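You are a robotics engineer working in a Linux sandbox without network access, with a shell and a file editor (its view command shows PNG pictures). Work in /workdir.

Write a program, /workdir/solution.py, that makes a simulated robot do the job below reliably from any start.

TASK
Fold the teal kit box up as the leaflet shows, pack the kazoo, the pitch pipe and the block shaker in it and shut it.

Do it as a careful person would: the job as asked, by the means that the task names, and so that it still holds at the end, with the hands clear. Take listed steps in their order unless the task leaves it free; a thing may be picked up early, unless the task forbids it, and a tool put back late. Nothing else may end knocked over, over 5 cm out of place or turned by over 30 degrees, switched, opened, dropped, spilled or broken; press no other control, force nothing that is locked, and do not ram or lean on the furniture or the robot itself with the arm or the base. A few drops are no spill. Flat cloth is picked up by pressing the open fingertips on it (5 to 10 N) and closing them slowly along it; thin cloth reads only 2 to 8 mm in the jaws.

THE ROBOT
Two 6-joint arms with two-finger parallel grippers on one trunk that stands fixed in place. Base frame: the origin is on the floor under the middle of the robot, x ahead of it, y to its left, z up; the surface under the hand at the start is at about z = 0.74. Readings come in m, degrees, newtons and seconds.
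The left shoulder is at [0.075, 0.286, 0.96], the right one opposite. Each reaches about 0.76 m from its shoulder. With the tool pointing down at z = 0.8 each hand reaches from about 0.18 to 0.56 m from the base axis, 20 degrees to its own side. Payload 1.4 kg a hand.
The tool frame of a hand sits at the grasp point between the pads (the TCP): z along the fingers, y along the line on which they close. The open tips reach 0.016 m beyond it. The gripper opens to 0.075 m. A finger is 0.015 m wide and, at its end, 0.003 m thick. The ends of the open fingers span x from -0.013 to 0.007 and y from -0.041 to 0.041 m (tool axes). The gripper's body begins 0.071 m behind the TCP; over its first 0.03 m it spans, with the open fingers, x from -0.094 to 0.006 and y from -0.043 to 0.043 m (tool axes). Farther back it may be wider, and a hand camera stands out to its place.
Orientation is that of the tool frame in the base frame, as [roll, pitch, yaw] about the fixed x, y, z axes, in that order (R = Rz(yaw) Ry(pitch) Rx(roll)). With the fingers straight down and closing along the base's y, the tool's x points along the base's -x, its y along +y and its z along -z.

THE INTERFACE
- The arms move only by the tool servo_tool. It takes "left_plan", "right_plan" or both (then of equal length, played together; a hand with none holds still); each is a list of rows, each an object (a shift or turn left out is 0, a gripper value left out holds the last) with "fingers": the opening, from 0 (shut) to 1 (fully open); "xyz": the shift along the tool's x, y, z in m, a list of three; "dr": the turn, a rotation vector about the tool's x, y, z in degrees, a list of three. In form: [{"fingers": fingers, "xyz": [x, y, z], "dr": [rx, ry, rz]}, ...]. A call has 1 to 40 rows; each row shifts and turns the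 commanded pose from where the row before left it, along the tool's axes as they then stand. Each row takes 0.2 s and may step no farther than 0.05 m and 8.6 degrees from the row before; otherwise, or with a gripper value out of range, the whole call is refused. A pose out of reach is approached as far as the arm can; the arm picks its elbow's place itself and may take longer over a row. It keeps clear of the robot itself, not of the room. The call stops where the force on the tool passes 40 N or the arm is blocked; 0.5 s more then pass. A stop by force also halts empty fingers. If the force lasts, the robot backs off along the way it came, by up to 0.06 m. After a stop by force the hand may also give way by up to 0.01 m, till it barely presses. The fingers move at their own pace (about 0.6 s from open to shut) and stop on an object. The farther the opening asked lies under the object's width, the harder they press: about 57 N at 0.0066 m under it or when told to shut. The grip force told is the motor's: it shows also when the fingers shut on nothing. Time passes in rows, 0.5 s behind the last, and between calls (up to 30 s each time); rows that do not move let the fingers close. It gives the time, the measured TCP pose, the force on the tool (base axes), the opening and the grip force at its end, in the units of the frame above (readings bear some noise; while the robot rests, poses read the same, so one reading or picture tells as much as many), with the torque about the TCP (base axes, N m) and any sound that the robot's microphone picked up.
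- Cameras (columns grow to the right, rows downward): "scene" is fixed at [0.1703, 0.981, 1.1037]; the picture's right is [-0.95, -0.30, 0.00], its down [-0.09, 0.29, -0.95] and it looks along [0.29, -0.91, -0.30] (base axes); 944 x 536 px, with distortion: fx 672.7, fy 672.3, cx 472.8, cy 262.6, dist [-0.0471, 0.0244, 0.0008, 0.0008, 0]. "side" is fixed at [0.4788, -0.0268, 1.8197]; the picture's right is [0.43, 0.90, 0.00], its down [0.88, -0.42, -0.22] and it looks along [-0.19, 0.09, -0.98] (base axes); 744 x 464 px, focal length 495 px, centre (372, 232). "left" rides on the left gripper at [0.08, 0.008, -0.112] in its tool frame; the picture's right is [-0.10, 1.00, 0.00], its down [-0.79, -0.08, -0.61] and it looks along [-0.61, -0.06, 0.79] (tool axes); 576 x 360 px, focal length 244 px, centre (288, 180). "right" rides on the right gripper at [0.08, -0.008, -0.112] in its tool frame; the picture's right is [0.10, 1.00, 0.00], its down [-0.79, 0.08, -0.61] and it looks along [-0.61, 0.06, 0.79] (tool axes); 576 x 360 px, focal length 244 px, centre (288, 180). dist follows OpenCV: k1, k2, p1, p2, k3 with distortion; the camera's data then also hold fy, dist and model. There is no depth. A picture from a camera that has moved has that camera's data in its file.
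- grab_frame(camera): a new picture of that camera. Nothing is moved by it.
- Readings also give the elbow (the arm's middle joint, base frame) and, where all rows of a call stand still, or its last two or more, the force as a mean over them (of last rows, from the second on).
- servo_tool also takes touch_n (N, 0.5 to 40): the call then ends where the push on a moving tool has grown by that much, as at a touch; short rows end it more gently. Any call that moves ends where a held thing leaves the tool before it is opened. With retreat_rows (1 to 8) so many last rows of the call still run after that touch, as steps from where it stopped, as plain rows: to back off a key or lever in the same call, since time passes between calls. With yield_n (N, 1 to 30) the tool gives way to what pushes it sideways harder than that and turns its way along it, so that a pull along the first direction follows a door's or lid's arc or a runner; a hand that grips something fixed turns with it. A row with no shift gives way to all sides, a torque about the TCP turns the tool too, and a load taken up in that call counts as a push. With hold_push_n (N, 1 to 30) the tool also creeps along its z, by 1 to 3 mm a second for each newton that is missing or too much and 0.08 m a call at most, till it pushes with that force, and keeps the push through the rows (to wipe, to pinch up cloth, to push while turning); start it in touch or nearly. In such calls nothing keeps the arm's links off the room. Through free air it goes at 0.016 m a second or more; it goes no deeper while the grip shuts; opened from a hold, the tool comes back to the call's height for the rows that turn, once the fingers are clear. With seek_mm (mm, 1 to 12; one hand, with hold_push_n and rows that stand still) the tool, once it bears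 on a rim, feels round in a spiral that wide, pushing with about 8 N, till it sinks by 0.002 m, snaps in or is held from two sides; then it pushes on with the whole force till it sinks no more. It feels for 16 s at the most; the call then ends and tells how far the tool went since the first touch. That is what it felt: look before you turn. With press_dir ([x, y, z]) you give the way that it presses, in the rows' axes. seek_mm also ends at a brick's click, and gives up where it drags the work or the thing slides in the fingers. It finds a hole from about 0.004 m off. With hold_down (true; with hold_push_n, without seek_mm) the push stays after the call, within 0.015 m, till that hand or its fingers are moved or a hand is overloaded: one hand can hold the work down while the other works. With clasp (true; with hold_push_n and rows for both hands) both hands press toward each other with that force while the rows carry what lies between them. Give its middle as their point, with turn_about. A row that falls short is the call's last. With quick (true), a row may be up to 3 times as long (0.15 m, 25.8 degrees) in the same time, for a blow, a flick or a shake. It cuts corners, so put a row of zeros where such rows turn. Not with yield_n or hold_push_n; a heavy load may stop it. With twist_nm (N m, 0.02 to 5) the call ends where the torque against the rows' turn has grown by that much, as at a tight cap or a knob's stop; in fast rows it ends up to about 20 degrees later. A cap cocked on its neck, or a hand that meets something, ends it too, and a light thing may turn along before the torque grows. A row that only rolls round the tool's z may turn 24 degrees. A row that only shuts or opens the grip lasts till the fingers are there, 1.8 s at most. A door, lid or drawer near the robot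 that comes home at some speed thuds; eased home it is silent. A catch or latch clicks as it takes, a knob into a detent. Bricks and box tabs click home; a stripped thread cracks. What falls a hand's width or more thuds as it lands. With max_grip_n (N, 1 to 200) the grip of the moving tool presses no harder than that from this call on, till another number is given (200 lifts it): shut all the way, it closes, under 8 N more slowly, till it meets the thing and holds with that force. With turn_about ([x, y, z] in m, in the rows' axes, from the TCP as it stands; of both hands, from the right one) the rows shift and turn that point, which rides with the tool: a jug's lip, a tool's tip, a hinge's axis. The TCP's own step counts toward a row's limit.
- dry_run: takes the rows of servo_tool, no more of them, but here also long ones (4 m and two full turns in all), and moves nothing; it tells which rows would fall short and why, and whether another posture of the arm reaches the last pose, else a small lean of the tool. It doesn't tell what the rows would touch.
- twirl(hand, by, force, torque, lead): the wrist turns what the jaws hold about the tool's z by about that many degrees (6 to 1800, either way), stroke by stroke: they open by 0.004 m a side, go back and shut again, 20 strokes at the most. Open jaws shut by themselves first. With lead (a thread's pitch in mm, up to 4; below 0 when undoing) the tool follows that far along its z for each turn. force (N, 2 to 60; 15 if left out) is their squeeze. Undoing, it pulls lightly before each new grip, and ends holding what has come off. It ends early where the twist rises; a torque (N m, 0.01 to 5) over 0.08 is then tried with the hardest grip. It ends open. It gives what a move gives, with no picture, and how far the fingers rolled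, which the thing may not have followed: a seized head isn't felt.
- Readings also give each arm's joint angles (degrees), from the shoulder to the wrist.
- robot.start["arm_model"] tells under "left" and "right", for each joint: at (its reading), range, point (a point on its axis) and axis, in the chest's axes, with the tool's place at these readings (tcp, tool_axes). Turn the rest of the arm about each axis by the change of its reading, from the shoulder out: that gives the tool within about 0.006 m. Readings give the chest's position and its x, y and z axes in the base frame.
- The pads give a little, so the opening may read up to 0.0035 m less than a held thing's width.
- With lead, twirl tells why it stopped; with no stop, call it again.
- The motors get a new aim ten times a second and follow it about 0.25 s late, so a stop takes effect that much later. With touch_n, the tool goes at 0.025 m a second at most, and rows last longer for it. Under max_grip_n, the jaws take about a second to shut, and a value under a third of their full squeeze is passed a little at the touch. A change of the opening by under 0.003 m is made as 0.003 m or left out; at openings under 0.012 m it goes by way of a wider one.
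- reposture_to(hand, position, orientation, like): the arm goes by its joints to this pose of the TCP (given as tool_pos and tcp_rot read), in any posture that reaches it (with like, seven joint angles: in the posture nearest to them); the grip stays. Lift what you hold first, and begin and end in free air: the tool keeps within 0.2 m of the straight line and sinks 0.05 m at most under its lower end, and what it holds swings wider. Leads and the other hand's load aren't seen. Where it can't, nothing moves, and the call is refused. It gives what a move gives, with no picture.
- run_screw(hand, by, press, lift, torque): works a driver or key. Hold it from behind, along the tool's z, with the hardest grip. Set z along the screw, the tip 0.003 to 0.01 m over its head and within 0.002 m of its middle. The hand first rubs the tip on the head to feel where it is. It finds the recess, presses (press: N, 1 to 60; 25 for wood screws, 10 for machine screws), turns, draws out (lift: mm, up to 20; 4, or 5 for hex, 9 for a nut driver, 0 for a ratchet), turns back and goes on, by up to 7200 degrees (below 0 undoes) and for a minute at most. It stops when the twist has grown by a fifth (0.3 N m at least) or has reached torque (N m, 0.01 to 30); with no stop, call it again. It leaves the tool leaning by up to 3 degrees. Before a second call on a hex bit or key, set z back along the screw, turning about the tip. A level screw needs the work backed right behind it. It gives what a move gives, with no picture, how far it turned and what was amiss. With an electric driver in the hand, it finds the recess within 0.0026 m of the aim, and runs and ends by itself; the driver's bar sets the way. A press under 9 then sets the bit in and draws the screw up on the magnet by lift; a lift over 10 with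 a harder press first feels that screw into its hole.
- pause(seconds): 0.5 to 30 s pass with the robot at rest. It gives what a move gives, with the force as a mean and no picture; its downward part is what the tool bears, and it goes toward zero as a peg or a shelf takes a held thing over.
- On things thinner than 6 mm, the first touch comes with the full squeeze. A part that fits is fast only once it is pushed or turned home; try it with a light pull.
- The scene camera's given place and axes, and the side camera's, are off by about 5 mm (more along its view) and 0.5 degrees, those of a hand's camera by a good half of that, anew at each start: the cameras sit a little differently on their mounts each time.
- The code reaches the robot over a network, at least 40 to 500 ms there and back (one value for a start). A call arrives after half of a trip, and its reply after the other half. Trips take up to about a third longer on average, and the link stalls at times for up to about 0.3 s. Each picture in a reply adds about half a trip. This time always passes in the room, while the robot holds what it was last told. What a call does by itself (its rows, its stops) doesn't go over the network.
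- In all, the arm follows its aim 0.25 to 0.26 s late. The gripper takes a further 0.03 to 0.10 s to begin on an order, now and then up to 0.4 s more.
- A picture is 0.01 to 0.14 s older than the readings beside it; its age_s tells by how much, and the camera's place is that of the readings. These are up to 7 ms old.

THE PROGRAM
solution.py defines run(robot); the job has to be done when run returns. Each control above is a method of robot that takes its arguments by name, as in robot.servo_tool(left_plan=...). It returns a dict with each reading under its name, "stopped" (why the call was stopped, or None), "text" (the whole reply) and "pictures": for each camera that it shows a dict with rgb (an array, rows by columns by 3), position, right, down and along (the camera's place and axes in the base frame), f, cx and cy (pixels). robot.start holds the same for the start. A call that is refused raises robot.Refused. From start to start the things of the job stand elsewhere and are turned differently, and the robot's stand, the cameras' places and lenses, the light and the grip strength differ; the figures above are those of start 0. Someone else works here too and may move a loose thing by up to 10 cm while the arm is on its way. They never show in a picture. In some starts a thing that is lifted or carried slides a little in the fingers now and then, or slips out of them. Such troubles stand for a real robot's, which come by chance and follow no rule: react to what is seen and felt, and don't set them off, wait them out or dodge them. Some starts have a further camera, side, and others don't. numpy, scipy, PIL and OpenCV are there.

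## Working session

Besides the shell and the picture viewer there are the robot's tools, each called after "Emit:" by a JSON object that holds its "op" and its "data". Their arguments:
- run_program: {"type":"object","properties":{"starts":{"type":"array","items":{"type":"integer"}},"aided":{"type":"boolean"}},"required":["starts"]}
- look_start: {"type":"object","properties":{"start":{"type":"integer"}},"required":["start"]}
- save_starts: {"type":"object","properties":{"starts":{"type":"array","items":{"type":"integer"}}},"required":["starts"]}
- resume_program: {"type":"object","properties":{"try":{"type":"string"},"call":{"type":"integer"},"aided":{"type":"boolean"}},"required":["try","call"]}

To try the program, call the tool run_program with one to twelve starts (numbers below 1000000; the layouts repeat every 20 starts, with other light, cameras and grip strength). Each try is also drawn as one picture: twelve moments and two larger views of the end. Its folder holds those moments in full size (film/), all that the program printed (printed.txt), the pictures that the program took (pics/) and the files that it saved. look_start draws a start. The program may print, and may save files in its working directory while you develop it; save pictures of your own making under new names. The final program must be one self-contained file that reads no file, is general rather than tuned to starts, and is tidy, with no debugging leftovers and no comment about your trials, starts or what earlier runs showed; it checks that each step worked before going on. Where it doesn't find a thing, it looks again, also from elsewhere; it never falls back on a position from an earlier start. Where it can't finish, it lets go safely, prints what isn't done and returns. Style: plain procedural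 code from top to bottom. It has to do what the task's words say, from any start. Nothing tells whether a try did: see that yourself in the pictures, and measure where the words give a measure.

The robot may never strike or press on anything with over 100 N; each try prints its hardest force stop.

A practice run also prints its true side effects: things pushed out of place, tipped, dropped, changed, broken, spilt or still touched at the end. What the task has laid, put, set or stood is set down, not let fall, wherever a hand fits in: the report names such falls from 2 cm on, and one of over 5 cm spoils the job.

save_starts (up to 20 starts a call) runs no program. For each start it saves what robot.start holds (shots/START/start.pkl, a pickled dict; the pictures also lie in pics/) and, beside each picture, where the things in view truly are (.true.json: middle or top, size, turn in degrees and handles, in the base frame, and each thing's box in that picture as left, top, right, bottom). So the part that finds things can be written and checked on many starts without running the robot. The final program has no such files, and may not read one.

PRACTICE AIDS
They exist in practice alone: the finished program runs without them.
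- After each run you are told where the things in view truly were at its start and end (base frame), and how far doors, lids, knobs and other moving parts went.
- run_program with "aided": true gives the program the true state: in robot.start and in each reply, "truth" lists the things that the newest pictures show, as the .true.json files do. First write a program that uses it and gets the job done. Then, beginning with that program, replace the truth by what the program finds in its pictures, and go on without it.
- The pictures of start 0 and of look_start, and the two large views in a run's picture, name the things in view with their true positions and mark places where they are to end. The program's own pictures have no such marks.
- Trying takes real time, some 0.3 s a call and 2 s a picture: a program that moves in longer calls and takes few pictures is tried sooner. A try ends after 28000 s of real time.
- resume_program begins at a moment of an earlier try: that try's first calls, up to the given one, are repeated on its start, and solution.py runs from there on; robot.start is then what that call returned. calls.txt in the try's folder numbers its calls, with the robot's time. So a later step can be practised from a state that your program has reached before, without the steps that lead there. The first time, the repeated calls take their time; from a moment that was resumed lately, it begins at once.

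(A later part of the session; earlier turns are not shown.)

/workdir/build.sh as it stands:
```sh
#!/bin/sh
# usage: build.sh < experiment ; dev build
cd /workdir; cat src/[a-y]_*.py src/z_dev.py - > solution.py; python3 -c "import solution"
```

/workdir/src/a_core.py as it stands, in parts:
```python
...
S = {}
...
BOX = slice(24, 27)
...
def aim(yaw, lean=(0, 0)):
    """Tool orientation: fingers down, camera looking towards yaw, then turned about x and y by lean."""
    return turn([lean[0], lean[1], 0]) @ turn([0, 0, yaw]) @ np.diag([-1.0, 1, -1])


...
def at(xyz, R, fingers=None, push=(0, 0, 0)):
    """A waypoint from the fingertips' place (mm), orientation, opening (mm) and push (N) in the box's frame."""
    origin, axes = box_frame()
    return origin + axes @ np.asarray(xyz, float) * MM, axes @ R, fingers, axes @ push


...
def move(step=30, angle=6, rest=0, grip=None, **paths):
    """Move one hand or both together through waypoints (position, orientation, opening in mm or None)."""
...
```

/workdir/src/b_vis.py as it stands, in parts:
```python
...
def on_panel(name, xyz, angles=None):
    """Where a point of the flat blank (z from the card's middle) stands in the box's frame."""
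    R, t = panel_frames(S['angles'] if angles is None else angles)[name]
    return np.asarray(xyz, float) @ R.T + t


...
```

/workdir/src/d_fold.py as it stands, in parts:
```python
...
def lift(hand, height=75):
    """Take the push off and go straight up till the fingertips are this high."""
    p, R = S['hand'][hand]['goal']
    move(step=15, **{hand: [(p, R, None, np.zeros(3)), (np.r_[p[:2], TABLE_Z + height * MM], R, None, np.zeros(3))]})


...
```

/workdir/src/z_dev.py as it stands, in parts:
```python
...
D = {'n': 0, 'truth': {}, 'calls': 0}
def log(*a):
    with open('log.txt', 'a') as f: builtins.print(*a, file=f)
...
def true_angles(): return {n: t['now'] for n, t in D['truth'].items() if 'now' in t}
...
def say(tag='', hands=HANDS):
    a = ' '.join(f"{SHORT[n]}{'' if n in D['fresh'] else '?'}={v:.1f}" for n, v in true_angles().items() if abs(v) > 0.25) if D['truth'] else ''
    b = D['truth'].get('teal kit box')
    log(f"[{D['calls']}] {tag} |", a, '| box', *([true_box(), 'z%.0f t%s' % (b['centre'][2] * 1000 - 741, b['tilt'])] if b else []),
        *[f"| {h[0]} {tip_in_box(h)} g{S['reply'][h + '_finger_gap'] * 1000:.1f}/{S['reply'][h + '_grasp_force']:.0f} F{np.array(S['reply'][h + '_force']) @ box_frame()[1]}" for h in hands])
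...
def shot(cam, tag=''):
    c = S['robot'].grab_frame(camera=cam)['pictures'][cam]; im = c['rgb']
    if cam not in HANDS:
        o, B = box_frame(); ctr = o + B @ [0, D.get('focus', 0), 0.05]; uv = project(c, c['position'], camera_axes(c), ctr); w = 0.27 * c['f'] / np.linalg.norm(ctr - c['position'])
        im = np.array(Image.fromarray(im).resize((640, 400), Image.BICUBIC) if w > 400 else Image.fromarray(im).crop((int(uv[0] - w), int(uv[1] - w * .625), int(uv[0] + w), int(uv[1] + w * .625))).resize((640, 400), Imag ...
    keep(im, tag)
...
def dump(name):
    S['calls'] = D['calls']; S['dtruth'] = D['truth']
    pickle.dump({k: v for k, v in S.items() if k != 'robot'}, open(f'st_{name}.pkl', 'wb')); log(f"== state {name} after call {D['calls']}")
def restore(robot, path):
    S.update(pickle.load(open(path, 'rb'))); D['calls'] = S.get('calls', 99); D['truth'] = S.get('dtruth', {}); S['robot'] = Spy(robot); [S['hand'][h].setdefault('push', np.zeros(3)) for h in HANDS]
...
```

```bash
cd /workdir; cat src/a_core.py
```

```text
import numpy as np
import cv2
from scipy.ndimage import map_coordinates
from scipy.spatial.transform import Rotation

HANDS = ('left', 'right')
MM = 0.001
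TABLE_Z = 0.74
JOINTS = [0, 1, 3, 4, 5, 6]                               # the six real joints among the seven readings
FRICTION_LAG = np.array([0.28, 0.7, 0.55, 0.3, 0.4, 0.5])  # degrees by which a moving joint trails its aim
STIFFNESS = np.array([70, 68, 70, 16, 10, 10.0])          # N m per radian by which a joint is held off its aim
SAG = np.array([0, 0.05, 0.1, 0.25, 0.03, 0])             # degrees of unread give per N m of weight
TIP = np.array([0, 0, 0.018])                             # fingertip in the tool frame

# What the program knows. est holds, per hand, six joint offsets (degrees) and the camera's
# shift (mm) and turn (degrees) on its mount, and then the box's x, y (mm) and yaw (degrees).
S = {}
CAL = {'left': slice(0, 12), 'right': slice(12, 24)}
BOX = slice(24, 27)


class Failed(Exception):
    """A step could not be done."""


# ---------------------------------------------------------------- geometry

def turn(v):
    """Rotation matrix of a rotation vector given in degrees."""
    return cv2.Rodrigues(np.radians(np.asarray(v, float)))[0]


def turn_of(R):
    """Rotation vector, in degrees, of a rotation matrix."""
    return Rotation.from_matrix(R).as_rotvec(degrees=True)


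def unit(v):
    v = np.asarray(v, float)
    return v / np.linalg.norm(v)


def aim(yaw, lean=(0, 0)):
    """Tool orientation: fingers down, camera looking towards yaw, then turned about x and y by lean."""
    return turn([lean[0], lean[1], 0]) @ turn([0, 0, yaw]) @ np.diag([-1.0, 1, -1])


def box_frame(est=None):
    """Origin (middle of the box's floor, on the table) and axes of the box; its +y points to the lid."""
    x, y, yaw = (S['est'] if est is None else est)[BOX]
    return np.array([x * MM, y * MM, TABLE_Z]), turn([0, 0, yaw])


def at(xyz, R, fingers=None, push=(0, 0, 0)):
    """A waypoint from the fingertips' place (mm), orientation, opening (mm) and push (N) in the box's frame."""
    origin, axes = box_frame()
    return origin + axes @ np.asarray(xyz, float) * MM, axes @ R, fingers, axes @ push


# ---------------------------------------------------------------- arms

def load_arm(start, hand):
    model = start['arm_model'][hand]
    chest, axes = np.array(start['chest position']), np.array(start['chest axes']).T
    return {'at': np.array(model['at'])[JOINTS], 'range': np.array(model['range'])[JOINTS],
            'point': np.array(model['point'])[JOINTS] @ axes.T + chest,
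            'axis': np.array([axes @ unit(model['axis'][j]) for j in JOINTS]),
            'tcp': axes @ model['tcp'] + chest,
            'R': Rotation.from_matrix(axes @ np.array(model['tool_axes']).T).as_matrix()}


def forward(hand, q):
    """TCP position and orientation, and the joints' points and axes, at the joint angles q."""
    arm = S['arm'][hand]
    R, t, points, axes = np.eye(3), np.zeros(3), [], []
    for point, axis, angle in zip(arm['point'], arm['axis'], q - arm['at']):
        points.append(R @ point + t)
        axes.append(R @ axis)
        Q = turn(axis * angle)
        t, R = R @ (point - Q @ point) + t, R @ Q
    return R @ arm['tcp'] + t, R @ arm['R'], np.array(points), np.array(axes)


def inverse(hand, p, R, q, limits=None):
    """Joint angles near q for a TCP pose, and by how much (m) they miss it."""
    limits = S['arm'][hand]['range'] + [-2, 2] if limits is None else limits
    q = np.array(q, float)
    for _ in range(40):
        here, axes_here, points, axes = forward(hand, q)
        miss = np.r_[p - here, 0.1 * np.radians(turn_of(R @ axes_here.T))]
        if np.linalg.norm(miss) < 2e-5:
            break
        J = np.r_[np.cross(axes, here - points).T, 0.1 * axes.T]
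        step = np.degrees(np.linalg.solve(J.T @ J + 1e-5 * np.eye(6), J.T @ miss))
        q = np.clip(q + step * min(1, 15 / (abs(step).max() + 1e-9)), limits[:, 0], limits[:, 1])
    return q, np.linalg.norm(miss)


def offsets(hand, q, est=None):
    """True joint angles less the read ones: a fixed part and the give under the arm's weight."""
    p, R, points, axes = forward(hand, q)
    weights = [((points[1] + points[2]) / 2, 13, 2), ((points[2] + points[3]) / 2, 10, 3),
               (points[4], 5, 4), (p + R @ [-0.044, 0, -0.12], 10, 6)]
    torque = np.zeros(6)
    for where, newtons, joints in weights:
        arms = where - points[:joints]
        torque[:joints] += newtons * (arms[:, 0] * axes[:joints, 1] - arms[:, 1] * axes[:joints, 0])
    return (S['est'] if est is None else est)[CAL[hand]][:6] + SAG * torque


def read_pose(hand):
    reply = S['reply']
    return (np.array(reply[hand + '_tool_pos']),
            Rotation.from_euler('xyz', reply[hand + '_tcp_rot'], degrees=True).as_matrix())


def read_joints(hand):
    return inverse(hand, *read_pose(hand), np.array(S['reply'][hand + '_joint angles'])[JOINTS])[0]


def tip_pose(hand):
    """Where the fingertips truly are, in the base frame."""
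    q = read_joints(hand)
    p, R = forward(hand, q + offsets(hand, q))[:2]
    return p + R @ TIP, R


def tip_in_box(hand):
    origin, axes = box_frame()
    return (tip_pose(hand)[0] - origin) @ axes / MM


def joints_for(hand, p, R, q):
    """The joint readings at which the fingertips truly have this pose."""
    shift = offsets(hand, q)
    true, miss = inverse(hand, p - R @ TIP, R, q + shift, S['arm'][hand]['range'] + shift[:, None] + [1.5, -1.5])
    return true - offsets(hand, true), miss


def take_up(hand):
    """Start counting the hand's commands from where it stands."""
    q = read_joints(hand)
    S['hand'][hand] = {'command': read_pose(hand), 'goal': tip_pose(hand), 'push': np.zeros(3), 'q': q,
                       'lead': np.zeros(6), 'trim': np.zeros(6)}


def begin(robot):
    S.update(robot=robot, reply=robot.start, hand={}, est=np.zeros(27), angles={},
             arm={hand: load_arm(robot.start, hand) for hand in HANDS})
    spread = [1.0, 1.5, 1.8, 2.2, 2.2, 3.5, 3, 3, 3, 0.3, 0.3, 0.3]
    S['cov'] = np.diag(np.square(spread + spread + [30, 30, 8.0]))
    for hand in HANDS:
        take_up(hand)


def row_to(hand, q, fingers):
    """The row that takes the hand's command to the joint angles q."""
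    state = S['hand'][hand]
    p0, R0 = state['command']
    p, R = forward(hand, q)[:2]
    row = {'xyz': (R0.T @ (p - p0)).tolist(), 'dr': turn_of(R0.T @ R).tolist()}
    if fingers is not None:
        row['fingers'] = float(np.clip(fingers / 75, 0, 1))
    state['command'] = p, R
    return row


def step_to(hand, q, fingers, push):
    """The row to the joint angles q, with each joint aimed ahead by what friction and the push hold it back."""
    state = S['hand'][hand]
    p, R, points, axes = forward(hand, q + offsets(hand, q))
    give = np.degrees(np.cross(axes, p + R @ TIP - points) @ push / STIFFNESS)
    state['lead'] = np.clip(state['lead'] + (q - state['q']) / 0.2, -1, 1)
    state.update(q=q, goal=(p + R @ TIP, R), push=push)
    return row_to(hand, q + FRICTION_LAG * state['lead'] + state['trim'] + give, fingers)


def solve(hand, poses):
    """Joint angles and openings along these fingertip poses."""
    q, path = S['hand'][hand]['q'], []
    for p, R, fingers, push in poses:
        q, miss = joints_for(hand, p, R, q)
        if miss > 0.004:
            raise Failed(f'the {hand} hand cannot reach {p.round(3).tolist()}')
        path.append((q, fingers, push))
    return path


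def play(paths, grip=None):
    """Send joint paths of equal length, 40 rows to a call."""
    for first in range(0, len(next(iter(paths.values()))), 40):
        send({hand: [step_to(hand, *row) for row in path[first:first + 40]] for hand, path in paths.items()}, grip)


def travel(hand, *waypoints):
    """Go through free air by the joints."""
    q0, path = S['hand'][hand]['q'], []
    for q, fingers, push in solve(hand, waypoints):
        n = int(np.ceil(max(np.linalg.norm((q - q0) * [1.2, 1.2, 1, 0, 0, 0]) / 3.5, abs(q - q0).sum() / 8, abs(q - q0).max() / 5.5, 0.1)))
        path += [(q0 + (q - q0) * i / n, fingers, push) for i in range(1, n + 1)]
        q0 = q
    play({hand: path})


def move(step=30, angle=6, rest=0, grip=None, **paths):
    """Move one hand or both together through waypoints (position, orientation, opening in mm or None)."""
    legs = max(len(path) for path in paths.values())
    last = {hand: (*S['hand'][hand]['goal'], S['hand'][hand]['push']) for hand in paths}
    poses = {hand: [] for hand in paths}
    for k in range(legs):
        ends = {hand: path[min(k, len(path) - 1)] for hand, path in paths.items()}
        turns = {hand: turn_of(last[hand][1].T @ ends[hand][1]) for hand in paths}
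        n = int(np.ceil(max(max(np.linalg.norm(ends[hand][0] - last[hand][0]) / MM / step,
                                np.linalg.norm(turns[hand]) / angle,
                                np.linalg.norm(ends[hand][3] - last[hand][2]) / 5, 0.1) for hand in paths)))
        for hand, (p, R, fingers, push) in ends.items():
            p0, R0, push0 = last[hand]
            poses[hand] += [(p0 + (p - p0) * s, R0 @ turn(turns[hand] * s), fingers, push0 + (push - push0) * s)
                            for s in np.arange(1, n + 1) / n]
            last[hand] = p, R, push
    play({hand: solve(hand, poses[hand] + poses[hand][-1:] * rest) for hand in paths}, grip)


def send(rows, grip=None):
    limit = {} if grip is None else {'max_grip_n': grip}
    S['reply'] = reply = S['robot'].servo_tool(**{hand + '_plan': plan for hand, plan in rows.items()}, **limit)
    if reply['stopped'] or 'out of reach' in reply['text']:
        for hand in rows:
            take_up(hand)
        raise Failed(f"a move was cut short: {reply['stopped'] or [l for l in reply['text'].splitlines() if 'reach' in l]}")


def settle(hand, within=0.8, tries=3):
    """In free air, trim the command till the fingertips stand at their goal."""
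    state = S['hand'][hand]
    extra = np.zeros(6)
    for _ in range(tries):
        if np.linalg.norm(tip_pose(hand)[0] - state['goal'][0]) < within * MM:
            break
        error = state['q'] - read_joints(hand)
        off = abs(error) > 0.06
        back = off & (state['lead'] * error < 0.5 * abs(error))
        extra = np.where(back, 0, extra + np.where(off, error, 0))
        state['lead'] = np.where(off, np.sign(error), state['lead'])
        send({hand: [row_to(hand, state['q'] + FRICTION_LAG * state['lead'] + state['trim'] + extra, None)]})
```

```bash
cd /workdir; cat src/b_vis.py
```

```text
# ---------------------------------------------------------------- the box's shape

def both_halves(half):
    return half + [(-x, y) for x, y in half[::-1]]


def mirrored(outline):
    return [(-x, y) for x, y in outline[::-1]]


CARD = 3.0
SIDE = [(81.5, -83.2), (126.6, -83.2), (126.6, 83.2), (81.5, 83.2)]
FRONT_EAR = [(84.5, -83.2), (84.5, -140.8), (114.5, -140.8), (125.6, -121), (125.6, -83.2)]
BACK_EAR = [(84.5, 83.2), (125.6, 83.2), (125.6, 114), (114.5, 134), (84.5, 134)]
WING = [(77, 136.5), (86, 139.5), (96, 147.5), (105, 160), (113.5, 178), (113.5, 274), (77, 288)]
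# Each panel of the flat blank, in mm: the panel that it hangs on, a point and the axis of its crease, its outline.
PANELS = {
    'floor': (None, (0, 0), (0, 0), both_halves([(81.5, -86.5), (81.5, 86.5)])),
    'near side': ('floor', (-81.5, 0), (0, 1), mirrored(SIDE)),
    'far side': ('floor', (81.5, 0), (0, -1), SIDE),
    'near front ear': ('near side', (0, -83.2), (-1, 0), mirrored(FRONT_EAR)),
    'far front ear': ('far side', (0, -83.2), (-1, 0), FRONT_EAR),
    'near back ear': ('near side', (0, 83.2), (1, 0), mirrored(BACK_EAR)),
    'far back ear': ('far side', (0, 83.2), (1, 0), BACK_EAR),
    'front wall': ('floor', (0, -86.5), (-1, 0), both_halves([(83, -131.7), (83, -86.5)])),
    'wall top': ('front wall', (0, -131.7), (-1, 0), both_halves([(79, -138.4), (79, -131.7)])),
    'inner wall': ('wall top', (0, -138.4), (-1, 0), both_halves(
        [(27.5, -180.8), (29.5, -183.4), (60.5, -183.4), (62.5, -180.8), (76.5, -180.8), (79, -138.4)])),
    'back wall': ('floor', (0, 86.5), (1, 0), both_halves([(81.5, 86.5), (81.5, 131.6)])),
    'lid': ('back wall', (0, 131.6), (1, 0), both_halves([(77, 131.6), (77, 295.2)])),
    'near wing': ('lid', (-77, 0), (0, 1), mirrored(WING)),
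    'far wing': ('lid', (77, 0), (0, -1), WING),
    'lid flap': ('lid', (0, 295.2), (1, 0), both_halves([(72.5, 295.2), (60, 331.2)])),
}


def panel_frames(angles):
    """For each panel the rotation and shift that take it from the flat blank to its folded place."""
    frames = {}
    for name, (parent, point, axis, _) in PANELS.items():
        R0, t0 = frames.get(parent, (np.eye(3), np.array([0, 0, CARD / 2])))
        R, p = turn(np.array([*axis, 0]) * angles.get(name, 0)), np.array([*point, 0])
        frames[name] = R0 @ R, R0 @ (p - R @ p) + t0
    return frames


def on_panel(name, xyz, angles=None):
    """Where a point of the flat blank (z from the card's middle) stands in the box's frame."""
    R, t = panel_frames(S['angles'] if angles is None else angles)[name]
    return np.asarray(xyz, float) @ R.T + t


def rim_samples(spacing=4.0):
    """Points along every panel's outline, with the outline's direction and the panel's number."""
    points, ways, owners = [], [], []
    for number, panel in enumerate(PANELS.values()):
        outline = np.array(panel[3], float)
        for a, b in zip(outline, np.roll(outline, -1, 0)):
            n = int(np.linalg.norm(b - a) / spacing)
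            for i in range(n):
                points.append([*(a + (b - a) * (i + 0.5) / n), 0])
                ways.append([*unit(b - a), 0])
                owners.append(number)
    return np.array(points), np.array(ways), np.array(owners)


RIM, RIM_WAY, RIM_OWNER = rim_samples()


# ---------------------------------------------------------------- pictures

def camera_axes(picture):
    return Rotation.from_matrix(np.array([picture['right'], picture['down'], picture['along']]).T).as_matrix()


def project(picture, p, R, points):
    """Pixels of points for a camera at p with the axes R."""
    q = (points - p) @ R
    xy = q[..., :2] / np.maximum(q[..., 2:], 1e-6)
    if 'dist' in picture:
        k1, k2 = picture['dist'][:2]
        r2 = np.minimum((xy ** 2).sum(-1, keepdims=True), 1.5)
        xy = xy * (1 + k1 * r2 + k2 * r2 ** 2)
    return xy * [picture['f'], picture.get('fy', picture['f'])] + [picture['cx'] - 0.5, picture['cy'] - 0.5]


def sample(image, pixels):
    return map_coordinates(image, [pixels[..., 1], pixels[..., 0]], order=1, mode='nearest')


def tealness(rgb):
    """How far each pixel leans to teal: in grey levels, and as a share of its brightness."""
    r, g, b = cv2.GaussianBlur(rgb.astype(np.float32), (0, 0), 0.7).transpose(2, 0, 1)
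    return (g + b) / 2 - r, 2 * (np.minimum(g, b) - r) / (g + b + 30)


def grab(hand):
    """A picture of a hand's camera, with the joint readings and the camera's nominal place on the hand."""
    picture = dict(S['robot'].grab_frame(camera=hand)['pictures'][hand])
    p, R = read_pose(hand)
    picture.update(hand=hand, q=read_joints(hand), gap=S['reply'][hand + '_finger_gap'] / MM,
                   mount=(R.T @ (picture['position'] - p), R.T @ camera_axes(picture)))
    return picture


def camera_on_hand(picture, est):
    cal = est[CAL[picture['hand']]]
    return picture['mount'][0] + cal[6:9] * MM, turn(cal[9:12]) @ picture['mount'][1]


def camera_pose(picture, est=None):
    """True place (m) and axes of a hand's camera in the base frame."""
    est = S['est'] if est is None else est
    hand, q = picture['hand'], picture['q']
    p, R = forward(hand, q + offsets(hand, q, est))[:2]
    shift, axes = camera_on_hand(picture, est)
    return p + R @ shift, R @ axes


def camera_in_box(picture, est=None):
    p, R = camera_pose(picture, est)
    origin, axes = box_frame(est)
    return (p - origin) @ axes / MM, axes.T @ R


def slopes(function):
    """Jacobian of a function of the estimate."""
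    value = function(S['est'])
    return np.array([(function(S['est'] + 0.01 * e) - value) / 0.01 for e in np.eye(len(S['est']))]).T


def find_tip(rgb, near, half=20, zoom=4):
    """Pixel of a fingertip's apex: the top of the grey finger against the coloured card."""
    u, v = np.round(near).astype(int) - half
    patch = cv2.resize(rgb[v:v + 2 * half, u:u + 2 * half].astype(np.float32), None, fx=zoom, fy=zoom,
                       interpolation=cv2.INTER_CUBIC)
    colour = patch[..., 1:].mean(2) - patch[..., 0]
    card = np.median(colour[:6 * zoom])
    count, labels, stats, _ = cv2.connectedComponentsWithStats((colour < card / 2).astype(np.uint8))
    if card < 25 or count < 2:
        return None
    finger = 1 + np.argmax(stats[1:, 4] * (stats[1:, 1] + stats[1:, 3] == len(patch)))
    top = stats[finger, 1]
    columns = np.nonzero(labels[top:top + 2 * zoom] == finger)[1]
    if top < 3 or np.ptp(columns) > 8 * zoom:
        return None
    return np.array([u + (columns.mean() + 0.5) / zoom, v + top / zoom]) - 0.5


def learn_mount(picture):
    """Correct the camera's place on the hand by where the open fingertips show."""
    half = (picture['gap'] / 2 + 1.5) * MM
    apexes = np.array([[0.0065, -half, 0.015], [0.0065, half, 0.015]])

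    def expected(est):
        return project(picture, *camera_on_hand(picture, est), apexes).ravel()

    seen = [find_tip(picture['rgb'], pixel) for pixel in expected(S['est']).reshape(2, 2)]
    if any(pixel is None for pixel in seen):
        return False
    J, surprise = slopes(expected), np.ravel(seen) - expected(S['est'])
    spread = J @ S['cov'] @ J.T + 0.4 ** 2 * np.eye(4)
    if surprise @ np.linalg.solve(spread, surprise) > 25:
        return False
    gain = S['cov'] @ J.T @ np.linalg.inv(spread)
    S['est'] = S['est'] + gain @ surprise
    S['cov'] = S['cov'] - gain @ J @ S['cov']
    return True


def outline_matches(picture, maps, p, R, angles, reach):
    """Points of the box's silhouette, their normals in the picture, and how far along these the teal ends."""
    level, share = maps
    height, width = level.shape
    points, ways = np.zeros_like(RIM), np.zeros_like(RIM)
    covered = np.zeros((height, width), np.uint8)
    for number, (name, (A, t)) in enumerate(panel_frames(angles).items()):
        face = np.sign((p - t) @ A[:, 2]) * CARD / 2 * A[:, 2] + t
        mine = RIM_OWNER == number
        points[mine], ways[mine] = RIM[mine] @ A.T + face, RIM_WAY[mine] @ A.T * np.sign((p - t) @ A[:, 2])
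        corners = np.array(PANELS[name][3]) @ A[:, :2].T + face
        cv2.fillPoly(covered, [np.clip(project(picture, p, R, corners) * 8, -1e5, 1e5).astype(np.int32)], 1, shift=3)
    pixels = project(picture, p, R, points)
    along = project(picture, p, R, points + 0.1 * ways) - pixels
    normals = np.c_[-along[:, 1], along[:, 0]] / (np.linalg.norm(along, axis=1, keepdims=True) + 1e-12)
    keep = (pixels > 3).all(1) & (pixels < [width - 4, height - 4]).all(1) & ((points - p) @ R[:, 2] > 20)
    for distance in (2.5, 5):
        keep &= sample(covered.astype(np.float32), pixels + distance * normals) < 0.1
    points, pixels, normals, owners = points[keep], pixels[keep], normals[keep], RIM_OWNER[keep]
    steps = np.arange(-reach - 3, reach + 3.01, 0.5)
    lines = pixels[:, None] + steps[None, :, None] * normals[:, None]
    levels, shares, reds = sample(level, lines), sample(share, lines), sample(picture['rgb'][..., 0].astype(np.float32), lines)
    drop = levels[:, 4:-8] - levels[:, 8:-4]
    score = drop * ((shares[:, :-12] > 0.25) & (shares[:, 12:] < 0.12) & (reds[:, 12:] > 70))
    score *= np.exp(-0.5 * (steps[6:-6] / reach) ** 2)
    rows, best = np.arange(len(score)), np.clip(score.argmax(1), 1, score.shape[1] - 2)
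    a, b, c = drop[rows, best - 1], drop[rows, best], drop[rows, best + 1]
    shifts = steps[6:-6][best] + 0.5 * np.clip(0.5 * (a - c) / np.minimum(a - 2 * b + c, -1e-3), -1, 1)
    found = score[rows, best] > 8
    return points[found], normals[found], shifts[found], owners[found]


def fit_box(picture, free=None):
    """Fit the box's silhouette in a hand's picture, and correct the estimate and the free crease angles."""
    free = free or {}
    p0, R0 = camera_in_box(picture)

    def view(est):
        p, R = camera_in_box(picture, est)
        return np.r_[p, turn_of(R @ R0.T)]

    H = slopes(view)
    view_cov = H @ S['cov'] @ H.T + np.diag(np.square([1.2, 1.2, 0.8, 0.2, 0.2, 0.2]))
    prior = np.diag(np.r_[np.zeros(6), 1 / np.square(list(free.values()))])
    prior[:6, :6] = np.linalg.inv(view_cov)
    maps, x = tealness(picture['rgb']), np.zeros(6 + len(free))
    for reach in (40, 30, 20, 12, 8, 5, 4, 3, 3):
        p, R = p0 + x[:3], turn(x[3:6]) @ R0
        angles = {**S['angles'], **{name: S['angles'].get(name, 0) + d for name, d in zip(free, x[6:])}}
        points, normals, shifts, owners = outline_matches(picture, maps, p, R, angles, reach)
        if len(points) < 20:
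            return 0
        motions = [-np.tile(e, (len(points), 1)) for e in np.eye(3)]
        motions += [-np.radians(np.cross(e, points - p)) for e in np.eye(3)]
        frames = panel_frames(angles)
        for name in free:
            A, t = frames[name]
            moves = np.array([hangs_on(other, name) for other in PANELS])[owners]
            motions.append(np.radians(np.cross(A[:, :2] @ PANELS[name][2], points - A[:, :2] @ PANELS[name][1] - t)) * moves[:, None])
        pixels = project(picture, p, R, points)
        J = np.array([((project(picture, p, R, points + 0.01 * m) - pixels) * normals).sum(1) / 0.01 for m in motions]).T
        scale, change = max(0.6, reach / 4), np.zeros(len(x))
        for k in range(5):
            weights = (1 / (1 + ((shifts - J @ change) / scale) ** 2) ** 2 if k else np.full(len(J), 0.25)) / (2 * scale) ** 2
            information = J.T @ (J * weights[:, None]) + prior
            change = np.linalg.solve(information, J.T @ (weights * shifts) - prior @ x)
        x += change
    good = int((abs(shifts - J @ change) < 1).sum())
    S['fit'] = (p0 + x[:3], turn(x[3:6]) @ R0, good, len(J), x)
    if good < 50 or good < 0.5 * len(J):
        return 0
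    gain = S['cov'] @ H.T @ prior[:6, :6]
    S['est'] = S['est'] + gain @ x[:6]
    S['cov'] = S['cov'] - gain @ (view_cov - np.linalg.inv(information)[:6, :6]) @ gain.T
    S['angles'].update({name: S['angles'].get(name, 0) + d for name, d in zip(free, x[6:])})
    return good


def hangs_on(panel, crease):
    return panel is not None and (panel == crease or hangs_on(PANELS[panel][0], crease))


def box_may_have_moved(mm, degrees):
    S['cov'][BOX, BOX] += np.diag(np.square([mm, mm, degrees]))
```

```bash
cd /workdir; cat src/d_fold.py
```

```text
# ---------------------------------------------------------------- folding

UP = np.array([0, 0, 1.0])
STANDS = 76          # degrees at which a well creased flap stays; the card springs back from anything more
# Flaps that one hand raises from the table: the crease that it works at, and the middle of the flap's free edge.
FLAPS = {'near side': ('near side', (-126.6, 0)), 'far side': ('far side', (126.6, 0)),
         'inner wall': ('wall top', (-10, -180.8)), 'wall top': ('front wall', (-10, -138.4)), 'lid flap': ('lid flap', (0, 331.2)),
         'near wing': ('near wing', (-113.5, 226)), 'far wing': ('far wing', (113.5, 226))}


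def angle(*names):
    return sum(S['angles'].get(name, 0) for name in names)


def gap_of(hand):
    return S['reply'][hand + '_finger_gap'] / MM


def pinch(hand, name, R, over):
    """Pin the panel with one fingertip and raise its flap with the other; tell the angle it should spring back to.

    The outer pad takes the flap's edge and the hand rolls about the inner fingertip. Once the flap is steep
    enough for its edge to slide up the pad, closing the fingers lays it over, by at most over mm.
    """
    crease, middle = FLAPS[name]
    axis = np.array([*PANELS[crease][2], 0.0])
    inward = np.cross(axis, UP)
    depth = (np.array([*PANELS[crease][1], 0]) - [*middle, 0]) @ inward
    hinge = np.array([*middle, 2.0]) + depth * inward
    edge = on_panel(name, (*middle, -CARD / 2))
    outside = max(0, (hinge - edge) @ inward)
    inside = min(P.get('a', 36), 69 - outside)
    wide = min(75, outside + inside + 6 + edge[2] / 5)

    def pose(roll, gap, order, push=18, z=0):
        Q = turn(axis * roll)
        return at(hinge + inside * inward + z * UP - Q @ inward * gap / 2, Q @ R, order, (0, 0, -push))

    def note(tag):
        y = box_frame()[1].T @ tip_pose(hand)[1][:, 1]; y *= np.sign(y @ inward); r = -np.degrees(np.arcsin(y[2]))
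        D['notes'].append(f"{tag} r{r:.0f} i{(tip_in_box(hand) + y * gap_of(hand) / 2 - hinge) @ inward:.0f}/{inside:.0f} g{gap_of(hand):.1f}/{S['reply'][hand + '_grasp_force']:.0f} F{S['reply'][hand + '_force'][2]:.0f} A{sum(true_angles().get(c, 0) for c in {crease, name}):.0f}")

    D['notes'] = []
    move(step=15, grip=200, **{hand: [pose(-2, wide, wide, 0, edge[2] + 20), pose(-2, wide, wide, 0, 6)]})
    settle(hand)
    move(step=4, **{hand: [pose(-2, wide, wide, 0, 1), pose(-2, wide, wide)]})
    span = outside + inside
    move(grip=16 if edge[2] < 4 else 9, rest=3, **{hand: [pose(-2, span, span - 15)]})
    gap = gap_of(hand); note('closed')
    if edge[2] < 4:
        move(angle=0.8, **{hand: [pose(4, gap, gap - 10)]}); note('up')
    rolled = np.radians(ROLL)
    rise = min(0.8, (edge[2] + inside * np.sin(rolled)) / depth)
    end = min(gap - 3, inside * np.cos(rolled) + depth * np.sqrt(1 - rise ** 2) + gap - span)
    move(angle=3, grip=9, **{hand: [pose(ROLL * s, gap + (end - gap) * s ** 1.5, gap + (end - gap) * s ** 1.5 - 10)
                                    for s in np.linspace(0.25, 1, 7)]}); note('rolled')
    least = inside * np.cos(rolled) - over
    while gap_of(hand) < gap - 2.5 and gap_of(hand) > least + 2:
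        gap = gap_of(hand)
        move(step=1.5, grip=P['G2'], rest=1, **{hand: [pose(ROLL, max(least, gap - 8), max(least, gap - 13), 22)]}); note('c')
    gap = gap_of(hand)
    laid = gap < inside * np.cos(rolled) + 4
    S['reply'] = S['robot'].pause(seconds=12 if laid else 4); note('held')
    move(step=8, grip=200, **{hand: [pose(ROLL, wide, wide, 12), pose(ROLL, wide, wide, 0), pose(ROLL, wide, wide, 0, 15)]})
    move(step=15, **{hand: [pose(0, wide, wide, 0, 70)]})
    log('    ', ' | '.join(D['notes']))
    return 76 if laid else 15 + 0.6 * np.degrees(np.arctan2(edge[2], outside)) + 10


P = {'G2': 11}
ROLL = 32


def raise_flap(hand, name, R, goal=STANDS, over=16):
    """Work a flap up, stroke by stroke, till it stays at the goal's angle."""
    crease, middle = FLAPS[name]
    shares = {name: 1} if crease == name else {crease: 0.85, name: 0.15}
    for _ in range(7):
        box_may_have_moved(3, 0.7)
        n = fit_box(grab(hand), {c: 20 * share for c, share in shares.items()})
        now = angle(*shares)
        say(f'{name} seen {now:.1f} n{n}/{S["fit"][3]}', [])
        if now >= goal:
            return
        expected = pinch(hand, name, R, over)
        S['angles'].update({c: expected * share for c, share in shares.items()})
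    raise Failed(f'the {name} does not stay up')


def hold_down(hand, xy, R, newtons=12):
    travel(hand, at((*xy, 75), R, 0))
    move(step=20, **{hand: [at((*xy, 12), R, 0)]})
    move(step=4, **{hand: [at((*xy, 2), R, 0), at((*xy, 2), R, 0, (0, 0, -newtons))]})


def close_on(hand, newtons):
    """Shut the fingers with this force, and tell the opening (mm) at which they stop."""
    for _ in range(3):
        before = S['reply'][hand + '_finger_gap']
        send({hand: [{'fingers': 0}]}, newtons)
        if abs(S['reply'][hand + '_finger_gap'] - before) < 0.0005:
            break
    return S['reply'][hand + '_finger_gap'] / MM


def lift(hand, height=75):
    """Take the push off and go straight up till the fingertips are this high."""
    p, R = S['hand'][hand]['goal']
    move(step=15, **{hand: [(p, R, None, np.zeros(3)), (np.r_[p[:2], TABLE_Z + height * MM], R, None, np.zeros(3))]})


def within_reach(hand, waypoints, R):
    """The orientation R, leant towards the arm's base as little as lets it reach all the waypoints' places."""
    places = [waypoint[0] for waypoint in waypoints]
    out = unit([*(np.mean(places, 0) - S['arm'][hand]['point'][0])[:2], 0])
    for lean in range(0, 70, 4):
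        spare = turn(np.cross(out, UP) * (lean - 5)) @ R
        if all(joints_for(hand, p, spare, S['hand'][hand]['q'])[1] < 0.0005 for p in places):
            return turn(np.cross(out, UP) * lean) @ R
    raise Failed(f'the {hand} hand cannot reach {places[0].round(3).tolist()}')


def fold_ear(hand, name, yaw, past=145):
    """Sweep an ear round with the shut fingers, well past its place, and keep it there till it sets."""
    across, along = np.sign(np.mean(PANELS[name][3], 0))
    radius = np.ptp(np.array(PANELS[name][3])[:, 1]) - 19

    def spot(degrees, clear=0, above=0):
        point = (across * (81.5 + 18), PANELS[name][1][1] + along * radius, -8 - clear)
        return at(on_panel(name, point, {**S['angles'], name: degrees}) + above * UP, aim(yaw), 0)

    start = angle(name)
    R = within_reach(hand, [spot(start, 22, 50), spot(90), spot(140)], spot(0)[1])
    log('   lean', np.degrees(np.arccos(-R[2, 2])))

    def pose(*where):
        return spot(*where)[0], R, 0, np.zeros(3)

    travel(hand, pose(start, 22, 50))
    move(step=10, **{hand: [pose(start, 22)]})
    move(step=6, **{hand: [pose(degrees) for degrees in np.linspace(start, past, 15)]})
    S['reply'] = S['robot'].pause(seconds=12)
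    say(f'   ear {name}', [hand])
    move(step=10, **{hand: [pose(degrees) for degrees in (140, 125, 110, 95, 80)[past < 150:]] + [pose(72, 5)]})
    lift(hand)
    S['angles'][name] = 78


def note2(hand, tag):
    y = box_frame()[1].T @ tip_pose(hand)[1][:, 1]; g = S['reply'][hand + '_finger_gap'] * 500
    say(f'{tag} O {(tip_in_box(hand) - y * g)[1:]} I {(tip_in_box(hand) + y * g)[1:]} g{2 * g:.0f} lean {np.degrees(np.arcsin(y[2])):.0f}', [])


def pull_front_wall(hand):
    """Take the inner wall by its faces, pull the front wall upright by it, and keep it so till the crease sets."""
    def pose(wall, bent, gap=0, depth=30, push=(0, 0)):
        folded = {'front wall': wall, 'wall top': 0.85 * bent, 'inner wall': 0.15 * bent}
        return at(on_panel('inner wall', (-15, -180.8 + depth, 0), folded), aim(0, (90 - wall - bent, 0)), gap, (0, *push))

    bent = angle('wall top', 'inner wall')
    travel(hand, pose(0, bent, 45, -25))
    move(step=10, **{hand: [pose(0, bent, 45)]})
    settle(hand)
    close_on(hand, 30); note2(hand, 'gripped')
    move(step=5, **{hand: [pose(90 * s, bent * (1 - s), push=(5 * s, 3 - 2 * s)) for s in np.linspace(0.125, 1, 8)]})
    S['reply'] = S['robot'].pause(seconds=8); note2(hand, 'pulled')
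    move(step=8, **{hand: [pose(70, 20), pose(52, 38), pose(52, 38, 45), pose(52, 38, 45), pose(52, 38, 45, -20)]})
    note2(hand, 'let go')


def roll_inner_wall(hand):
    """Push the inner wall over with one finger, bring the other up behind the front wall, and squeeze."""
    def pose(y, z, lean, gap, push=(0, 0), order=None):
        R = aim(0, (lean, 0))
        return at(np.array([-15, y, z]) - R[:, 1] * gap / 2, R, gap if order is None else order, (0, *push))

    move(step=12, **{hand: [pose(-145, 112, 15, 45), pose(-140, 66, 15, 45)]})
    move(step=5, angle=3, **{hand: [pose(-115, 68, 15, 50, (1, 0)), pose(-90, 74, 15, 50, (2, 0)), pose(-68, 70, 12, 50, (2, -1)), pose(-57, 57, 6, 50, (2, -3)), pose(-53, 42, 0, 50, (1, -5))]})
    for k, p in enumerate([(-53, 28, 0, 46, (0, -6)), (-64, 22, 0, 23, (0, -6)), (-64, 20, 0, 34, (0, -6)), (-68, 18, 0, 19, (0, -5)), (-68, 17, 0, 29, (0, -4)), (-69, 18, -3, 19, (0, -1))]):
        move(step=4, angle=3, grip=200, rest=1, **{hand: [pose(*p)]}); note2(hand, str(p))
    dump('half')
    for k, p in enumerate([(-72, 19, -3, 17, (0, 0), 8), (-74, 20, 0, 15, (0, 0), 8), (-75, 21, 5, 13, (0, 0), 6), (-76, 21, 10, 12, (0, 0), 6), (-77, 21, 5, 11, (0, 0), 6), (-78, 20, 0, 10, (0, 0), 5), (-78, 19, -4, 10, (0, -3), 5)]):
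        move(step=4, angle=2, grip=30, rest=2, **{hand: [pose(*p)]}); note2(hand, str(p))
    close_on(hand, 55); note2(hand, 'squeeze'); shot(hand, 'sq')
    S['reply'] = S['robot'].pause(seconds=5)
    move(rest=2, **{hand: [pose(-78, 18, 0, 10, order=60)]}); say('open', [hand])
    lift(hand, 100); shot(hand, 'up'); say('up', [hand])
```

```bash
cd /workdir; cat src/z_dev.py; cat exp.py
```

```text
# ---------------------------------------------------------------- DEV ONLY
import pickle, os, re, builtins
from PIL import Image, ImageDraw
np.set_printoptions(precision=1, suppress=True, linewidth=200)
TN = {'left side': 'near side', 'right side': 'far side', 'left front ear': 'near front ear', 'right front ear': 'far front ear',
      'left back ear': 'near back ear', 'right back ear': 'far back ear', 'left lid wing': 'near wing', 'right lid wing': 'far wing'}
SHORT = {'near side': 'nS', 'far side': 'fS', 'near front ear': 'nFE', 'far front ear': 'fFE', 'near back ear': 'nBE', 'far back ear': 'fBE',
         'front wall': 'FW', 'wall top': 'WT', 'inner wall': 'IW', 'back wall': 'BW', 'lid': 'L', 'near wing': 'nW', 'far wing': 'fW', 'lid flap': 'LF'}
D = {'n': 0, 'truth': {}, 'calls': 0}
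def log(*a):
    with open('log.txt', 'a') as f: builtins.print(*a, file=f)
class Spy:
    def __init__(s, robot): s.r = robot; s.start = robot.start; s.Refused = robot.Refused; s.see(robot.start)
    def see(s, r):
        D['fresh'] = set()
        for t in r.get('truth') or []:
            n = t['name'].replace('teal kit box ', ''); D['truth'][TN.get(n, n)] = t; D['fresh'].add(TN.get(n, n))
    def __getattr__(s, k):
        def f(**kw):
            r = getattr(s.r, k)(**kw); D['calls'] += 1; s.see(r)
            for l in r['text'].splitlines():
                if any(w in l for w in ('sound', 'click', 'heard', 'thud')): log('   SOUND', l)
            return r
        return f
def true_angles(): return {n: t['now'] for n, t in D['truth'].items() if 'now' in t}
def true_box():
    b = D['truth']['teal kit box']; return np.array([b['centre'][0] * 1000, b['centre'][1] * 1000, b['yaw']])
def say(tag='', hands=HANDS):
    a = ' '.join(f"{SHORT[n]}{'' if n in D['fresh'] else '?'}={v:.1f}" for n, v in true_angles().items() if abs(v) > 0.25) if D['truth'] else ''
    b = D['truth'].get('teal kit box')
    log(f"[{D['calls']}] {tag} |", a, '| box', *([true_box(), 'z%.0f t%s' % (b['centre'][2] * 1000 - 741, b['tilt'])] if b else []),
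        *[f"| {h[0]} {tip_in_box(h)} g{S['reply'][h + '_finger_gap'] * 1000:.1f}/{S['reply'][h + '_grasp_force']:.0f} F{np.array(S['reply'][h + '_force']) @ box_frame()[1]}" for h in hands])
def overlay(c, p, R, ang, s=1.5):
    im = cv2.resize(c['rgb'], None, fx=s, fy=s, interpolation=cv2.INTER_CUBIC)
    for n, (A, t) in panel_frames(ang).items():
        o = np.array(PANELS[n][3]) @ A[:, :2].T + t + np.sign((p - t) @ A[:, 2]) * CARD / 2 * A[:, 2]
        cv2.polylines(im, [np.clip(((project(c, p, R, o) + .5) * s - .5) * 8, -1e5, 1e5).astype(np.int32)], True, (255, 0, 0), 1, cv2.LINE_AA, 3)
    return im
def shot(cam, tag=''):
    c = S['robot'].grab_frame(camera=cam)['pictures'][cam]; im = c['rgb']
    if cam not in HANDS:
        o, B = box_frame(); ctr = o + B @ [0, D.get('focus', 0), 0.05]; uv = project(c, c['position'], camera_axes(c), ctr); w = 0.27 * c['f'] / np.linalg.norm(ctr - c['position'])
        im = np.array(Image.fromarray(im).resize((640, 400), Image.BICUBIC) if w > 400 else Image.fromarray(im).crop((int(uv[0] - w), int(uv[1] - w * .625), int(uv[0] + w), int(uv[1] + w * .625))).resize((640, 400), Image.BICUBIC))
    keep(im, tag)
def keep(im, tag):
    os.makedirs('v', exist_ok=True); D['n'] += 1; Image.fromarray(im).save(f"v/{D['n']:03d}_{tag.replace(' ', '_')}.png")
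def start_no(): return int(re.search(r'start(\d+)', os.getcwd()).group(1))
def dump(name):
    S['calls'] = D['calls']; S['dtruth'] = D['truth']
    pickle.dump({k: v for k, v in S.items() if k != 'robot'}, open(f'st_{name}.pkl', 'wb')); log(f"== state {name} after call {D['calls']}")
def restore(robot, path):
    S.update(pickle.load(open(path, 'rb'))); D['calls'] = S.get('calls', 99); D['truth'] = S.get('dtruth', {}); S['robot'] = Spy(robot); [S['hand'][h].setdefault('push', np.zeros(3)) for h in HANDS]
def dev_begin(robot):
    begin(Spy(robot)); S['est'][BOX] = true_box()
    f = f'/workdir/my/cal_{start_no()}.pkl'
    if os.path.exists(f):
        S['est'], S['cov'] = pickle.load(open(f, 'rb'))
        for h in HANDS: take_up(h)
        park('right'); park('left')
        return
    park('right'); 
    for h, views in (('left', [((-20, 60, 190), aim(0), 75), ((-20, 20, 90), aim(0, (0, 10)), 75), ((0, 120, 120), aim(-70), 75), ((0, 60, 100), aim(60), 75), ((30, 150, 130), aim(-20, (10, 15)), 75)]),
                     ('right', [((-10, -60, 190), aim(40), 75), ((0, -60, 90), aim(60, (10, 0)), 75), ((-20, -20, 110), aim(100, (20, 0)), 75), ((-20, -90, 110), aim(10, (10, 10)), 75)])):
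        for v in views:
            travel(h, reachable(h, *v)); c = grab(h); m = learn_mount(c); g = fit_box(c); log(h, m, g, S['fit'][3], S['fit'][4], S['est'][CAL[h]], S['est'][BOX])
        park(h)
    pickle.dump((S['est'], S['cov']), open(f, 'wb'))
def park(h):
    sg = 1 if h == 'left' else -1; p, R = S['hand'][h]['goal']
    travel(h, *([(np.r_[p[:2], 0.83], R, None, np.zeros(3))] if p[2] < 0.82 else []), (np.array([0.3, sg * 0.38, 0.94]), aim(sg * 15), 0, np.zeros(3)))
def reachable(h, xyz, R, f=None):
    p, R, f, F = at(xyz, R, f); out = unit(np.r_[(p - S['arm'][h]['point'][0])[:2], 0])
    for t in range(0, 70, 3):
        Q = turn(np.cross(out, [0, 0, 1]) * t) @ R
        if joints_for(h, p, turn(np.cross(out, [0, 0, 1]) * -4) @ Q, S['hand'][h]['q'])[1] < 0.0005: return p, Q, f, F
    raise Failed('no reach')
def run(robot):
    import traceback
    try: exp(robot)
    except Exception as e:
        log('ERR', repr(e), [f'{f.name}:{f.line[:70]}' for f in traceback.extract_tb(e.__traceback__)[1:-1]][:4])
        try: say('end'); shot('scene', 'err')
        except Exception: pass
def finger(xyz, R, gap, toward, cmd=None, push=(0, 0, 0)):
    y = R[:, 1] * np.sign(R[:, 1] @ toward)
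    return at(np.array(xyz, float) - y * gap / 2, R, gap if cmd is None else cmd, push)
def stiff(h):
    q = read_joints(h); qc = inverse(h, *S['hand'][h]['command'], q)[0]
    p, R, pts, ax = forward(h, q); F = np.array(S['reply'][h + '_force']); T = np.array(S['reply'][h + '_ft_torque'])
    tau = np.cross(ax, p - pts) @ F + ax @ T
    log('   dq', (qc - q).round(2).tolist(), 'tau', tau.round(2).tolist(), 'K', -tau / np.radians(qc - q))
def exp(robot):
    restore(robot, '/workdir/runs/039_start13/st_lidflap.pkl'); D['focus'] = 0.08; S['angles'].update(true_angles())
    P['G2'] = 14
    for name, yaw, a, over in (('lid flap', 0, 37, 17), ('near wing', -90, 44, 23)):
        x, y = FLAPS[name][1]; P['a'] = a
        travel('left', at((x * 0.5, y - (60 if not x else 0), 80), aim(yaw), 75))
        c = grab('left'); box_may_have_moved(3, 1); log(fit_box(c), S['fit'][2:], S['est'][BOX])
        pinch('left', name, aim(yaw), over); say(name); S['angles'].update(true_angles())
    Q = aim(0, (40, 0))
    travel('right', at((0, -85, 90), Q, 0)); move(step=8, right=[at((0, -81, 54), Q, 0)]); settle('right')
    move(step=3, right=[at((0, -81, 47), Q, 0), at((0, -81, 47), Q, 0, (0, 0, -14))]); say('hold')
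    fold_ear('left', 'near back ear', 50, 165); say('ear'); fold_ear('left', 'far back ear', 65, 165); say('ear'); S['angles'].update(true_angles())
    def flap(t, gap=0, depth=9):
        a = {'back wall': 0, 'lid': t, 'lid flap': 95 - t / 6}
        return at(on_panel('lid flap', (0, 295.2 + depth, 0), a), turn([t + a['lid flap'] - 90, 0, 0]) @ aim(0, (0, -15)), gap)
    travel('left', at((0, 250, 110), aim(0), 45), flap(0, 45, 70))
    lift('right', 70); Q1 = aim(0, (30, 0)); move(step=12, right=[at((0, -25, 70), Q1, 0), at((0, -20, 10), Q1, 0)])
    move(step=3, right=[at((0, -20, 3), Q1, 0), at((0, -20, 3), Q1, 0, (0, 0, -14))]); say('hold'); dump('hold')
    move(step=10, left=[flap(0, 45)]); settle('left'); close_on('left', 25); say('gripped', ['left'])
    move(step=6, angle=3, left=[flap(t) for t in (5, 10, 20, 30, 40, 48)]); say('48', ['left'])
    S['reply'] = S['robot'].pause(seconds=8)
    move(step=8, left=[flap(t) for t in (40, 30, 22)] + [flap(22, 45)] * 3 + [flap(22, 45, 60)]); say('released', ['left']); dump('released')
    R = aim(0, (-40, 0))
    travel('left', at((0, 310, 130), aim(0, (-15, 0)), 0), at((0, 335, 80), R, 0))
    move(step=12, left=[at((0, 325, 8), R, 0), at((0, 290, 7), R, 0)])
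    def end(t, m): return at(on_panel('lid', (0, 295.2, -3), {'back wall': .45 * t, 'lid': .55 * t}) + m * np.array([0, -.34, -.94]), R, 0)
    for ps in ([(12, 30), (18, 30), (30, 30)], [(45, 30), (60, 30), (72, 30)]):
        move(step=6, left=[end(*p) for p in ps]); say(str(ps[-1]), ['left'])
    def on(b, l, d, lean=-35, f=(0, 0)): return at(on_panel('lid', (0, 131.6 + d, -3.5), {'back wall': b, 'lid': l}), aim(0, (lean, 0)), 0, (0, *f))
    for ps in ([(35, 42, 90, -45), (38, 42, 35, -48)], [(50, 40, 35, -45), (65, 38, 35, -40)], [(80, 36, 35, -35), (93, 35, 35, -30, (-1.5, 0))]):
        move(step=6, left=[on(*p) for p in ps]); say(str(ps[-1]), ['left']); shot('scene', 'push')
    S['reply'] = S['robot'].pause(seconds=10)
    move(step=8, left=[on(75, 30, 40, -40), on(55, 25, 45, -50), on(35, 15, 55, -60)]); say('let go', ['left']); shot('scene', 'letgo'); dump('wall')
    lift('right', 70); move(step=10, right=[at((0, -85, 70), Q, 0)]); move(step=8, right=[at((0, -81, 54), Q, 0)]); settle('right')
    move(step=3, right=[at((0, -81, 47), Q, 0), at((0, -81, 47), Q, 0, (0, 0, -12))]); say('hold')
    for ps in ([(55, 25, 45, -50), (75, 30, 45, -40), (92, 35, 45, -30)], [(92, 48, 45, -30)], [(92, 58, 45, -25)], [(92, 66, 45, -20)]):
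        move(step=6, left=[on(*p) for p in ps]); say(str(ps[-1]), ['left'])
    shot('scene', 'half'); dump('half')
    move(step=6, right=[at((0, -81, 48), Q, 0), at((0, -95, 58), Q, 0), at((0, -140, 90), Q, 0)]); say('right off')
    for ps in ([(92, 74, 45, -15)], [(92, 80, 45, -10)], [(92, 86, 45, -10)], [(92, 90, 45, -10, (0, -5))]):
        move(step=4, left=[on(*p) for p in ps]); say(str(ps[-1]), ['left'])
    shot('scene', 'down'); lift('left', 90); say('released'); park('right'); dump('down')
    R = aim(0)
    travel('left', at((0, -60, 100), R, 0)); move(step=5, left=[at((0, -60, 48), R, 0), at((0, -60, 48), R, 0, (0, 0, -12))], rest=3); say('pressed'); lift('left', 120)
    S['reply'] = S['robot'].pause(seconds=10); say('end'); shot('scene', 'end')
```

```bash
cd /workdir; cp exp.py exp043.py; cat > exp.py <<'EOF'
def exp(robot):
    restore(robot, '/workdir/runs/043_start13/st_half.pkl'); D['focus'] = 0.0; S['angles'].update(true_angles())
    def on(b, l, d, lean=-35, f=(0, 0)): return at(on_panel('lid', (0, 131.6 + d, -3.5), {'back wall': b, 'lid': l}), aim(0, (lean, 0)), 0, (0, *f))
    Q = aim(0, (40, 0)); Q2 = aim(0, (55, 0))
    say('begin'); log(S['est'][BOX])
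    move(step=6, left=[on(88, 68, 45, -20)]); say('88')
    move(step=6, right=[at((0, -81, 48), Q, 0), at((0, -95, 58), Q, 0), at((0, -105, 64), Q2, 0)]); say('right off')
    for ps in ([(88, 74, 45, -15)], [(88, 80, 45, -12)]):
        move(step=4, left=[on(*p) for p in ps]); say(str(ps[-1]))
    shot('scene', 'ready'); shot('right', 'ready')
    for y in (-88, -82, -77, -72):
        move(step=3, right=[at((0, y, 62), Q2, 0)]); say(f'push {y}')
    shot('scene', 'pushed')
    for ps, r in (((88, 84, 45, -12), (-72, 60)), ((88, 88, 45, -12), (-73, 57)), ((88, 92, 45, -12), (-76, 55))):
        move(step=2, left=[on(*ps)], right=[at((0, *r), Q2, 0)]); say(str(ps))
    shot('scene', 'in')
    move(step=5, right=[at((0, -100, 62), Q2, 0)]); say('right back')
    move(step=2, left=[on(90, 96, 45, -12)]); say('down'); shot('scene', 'down')
    move(step=10, right=[at((0, -100, 85), Q, 0), at((0, -62, 75), Q, 0)])
    for z, f in ((56, 0), (50, 0), (48, 3), (48, 8), (48, 15)):
        move(step=2, right=[at((0, -62, z), Q, 0, (0, 0, -f))], rest=1); say(f'press {z} {f}')
    lift('left', 90); say('left off'); shot('scene', 'pressed'); dump('pressed')
    S['reply'] = S['robot'].pause(seconds=12); say('waited')
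    for z in (48, 54, 60, 70, 100):
        move(step=3, right=[at((0, -62, z), Q, 0)], rest=1); say(f'up {z}', ['right'])
    S['reply'] = S['robot'].pause(seconds=10); say('end'); shot('scene', 'end')
EOF
./build.sh < exp.py
```

```text
(no output)
```

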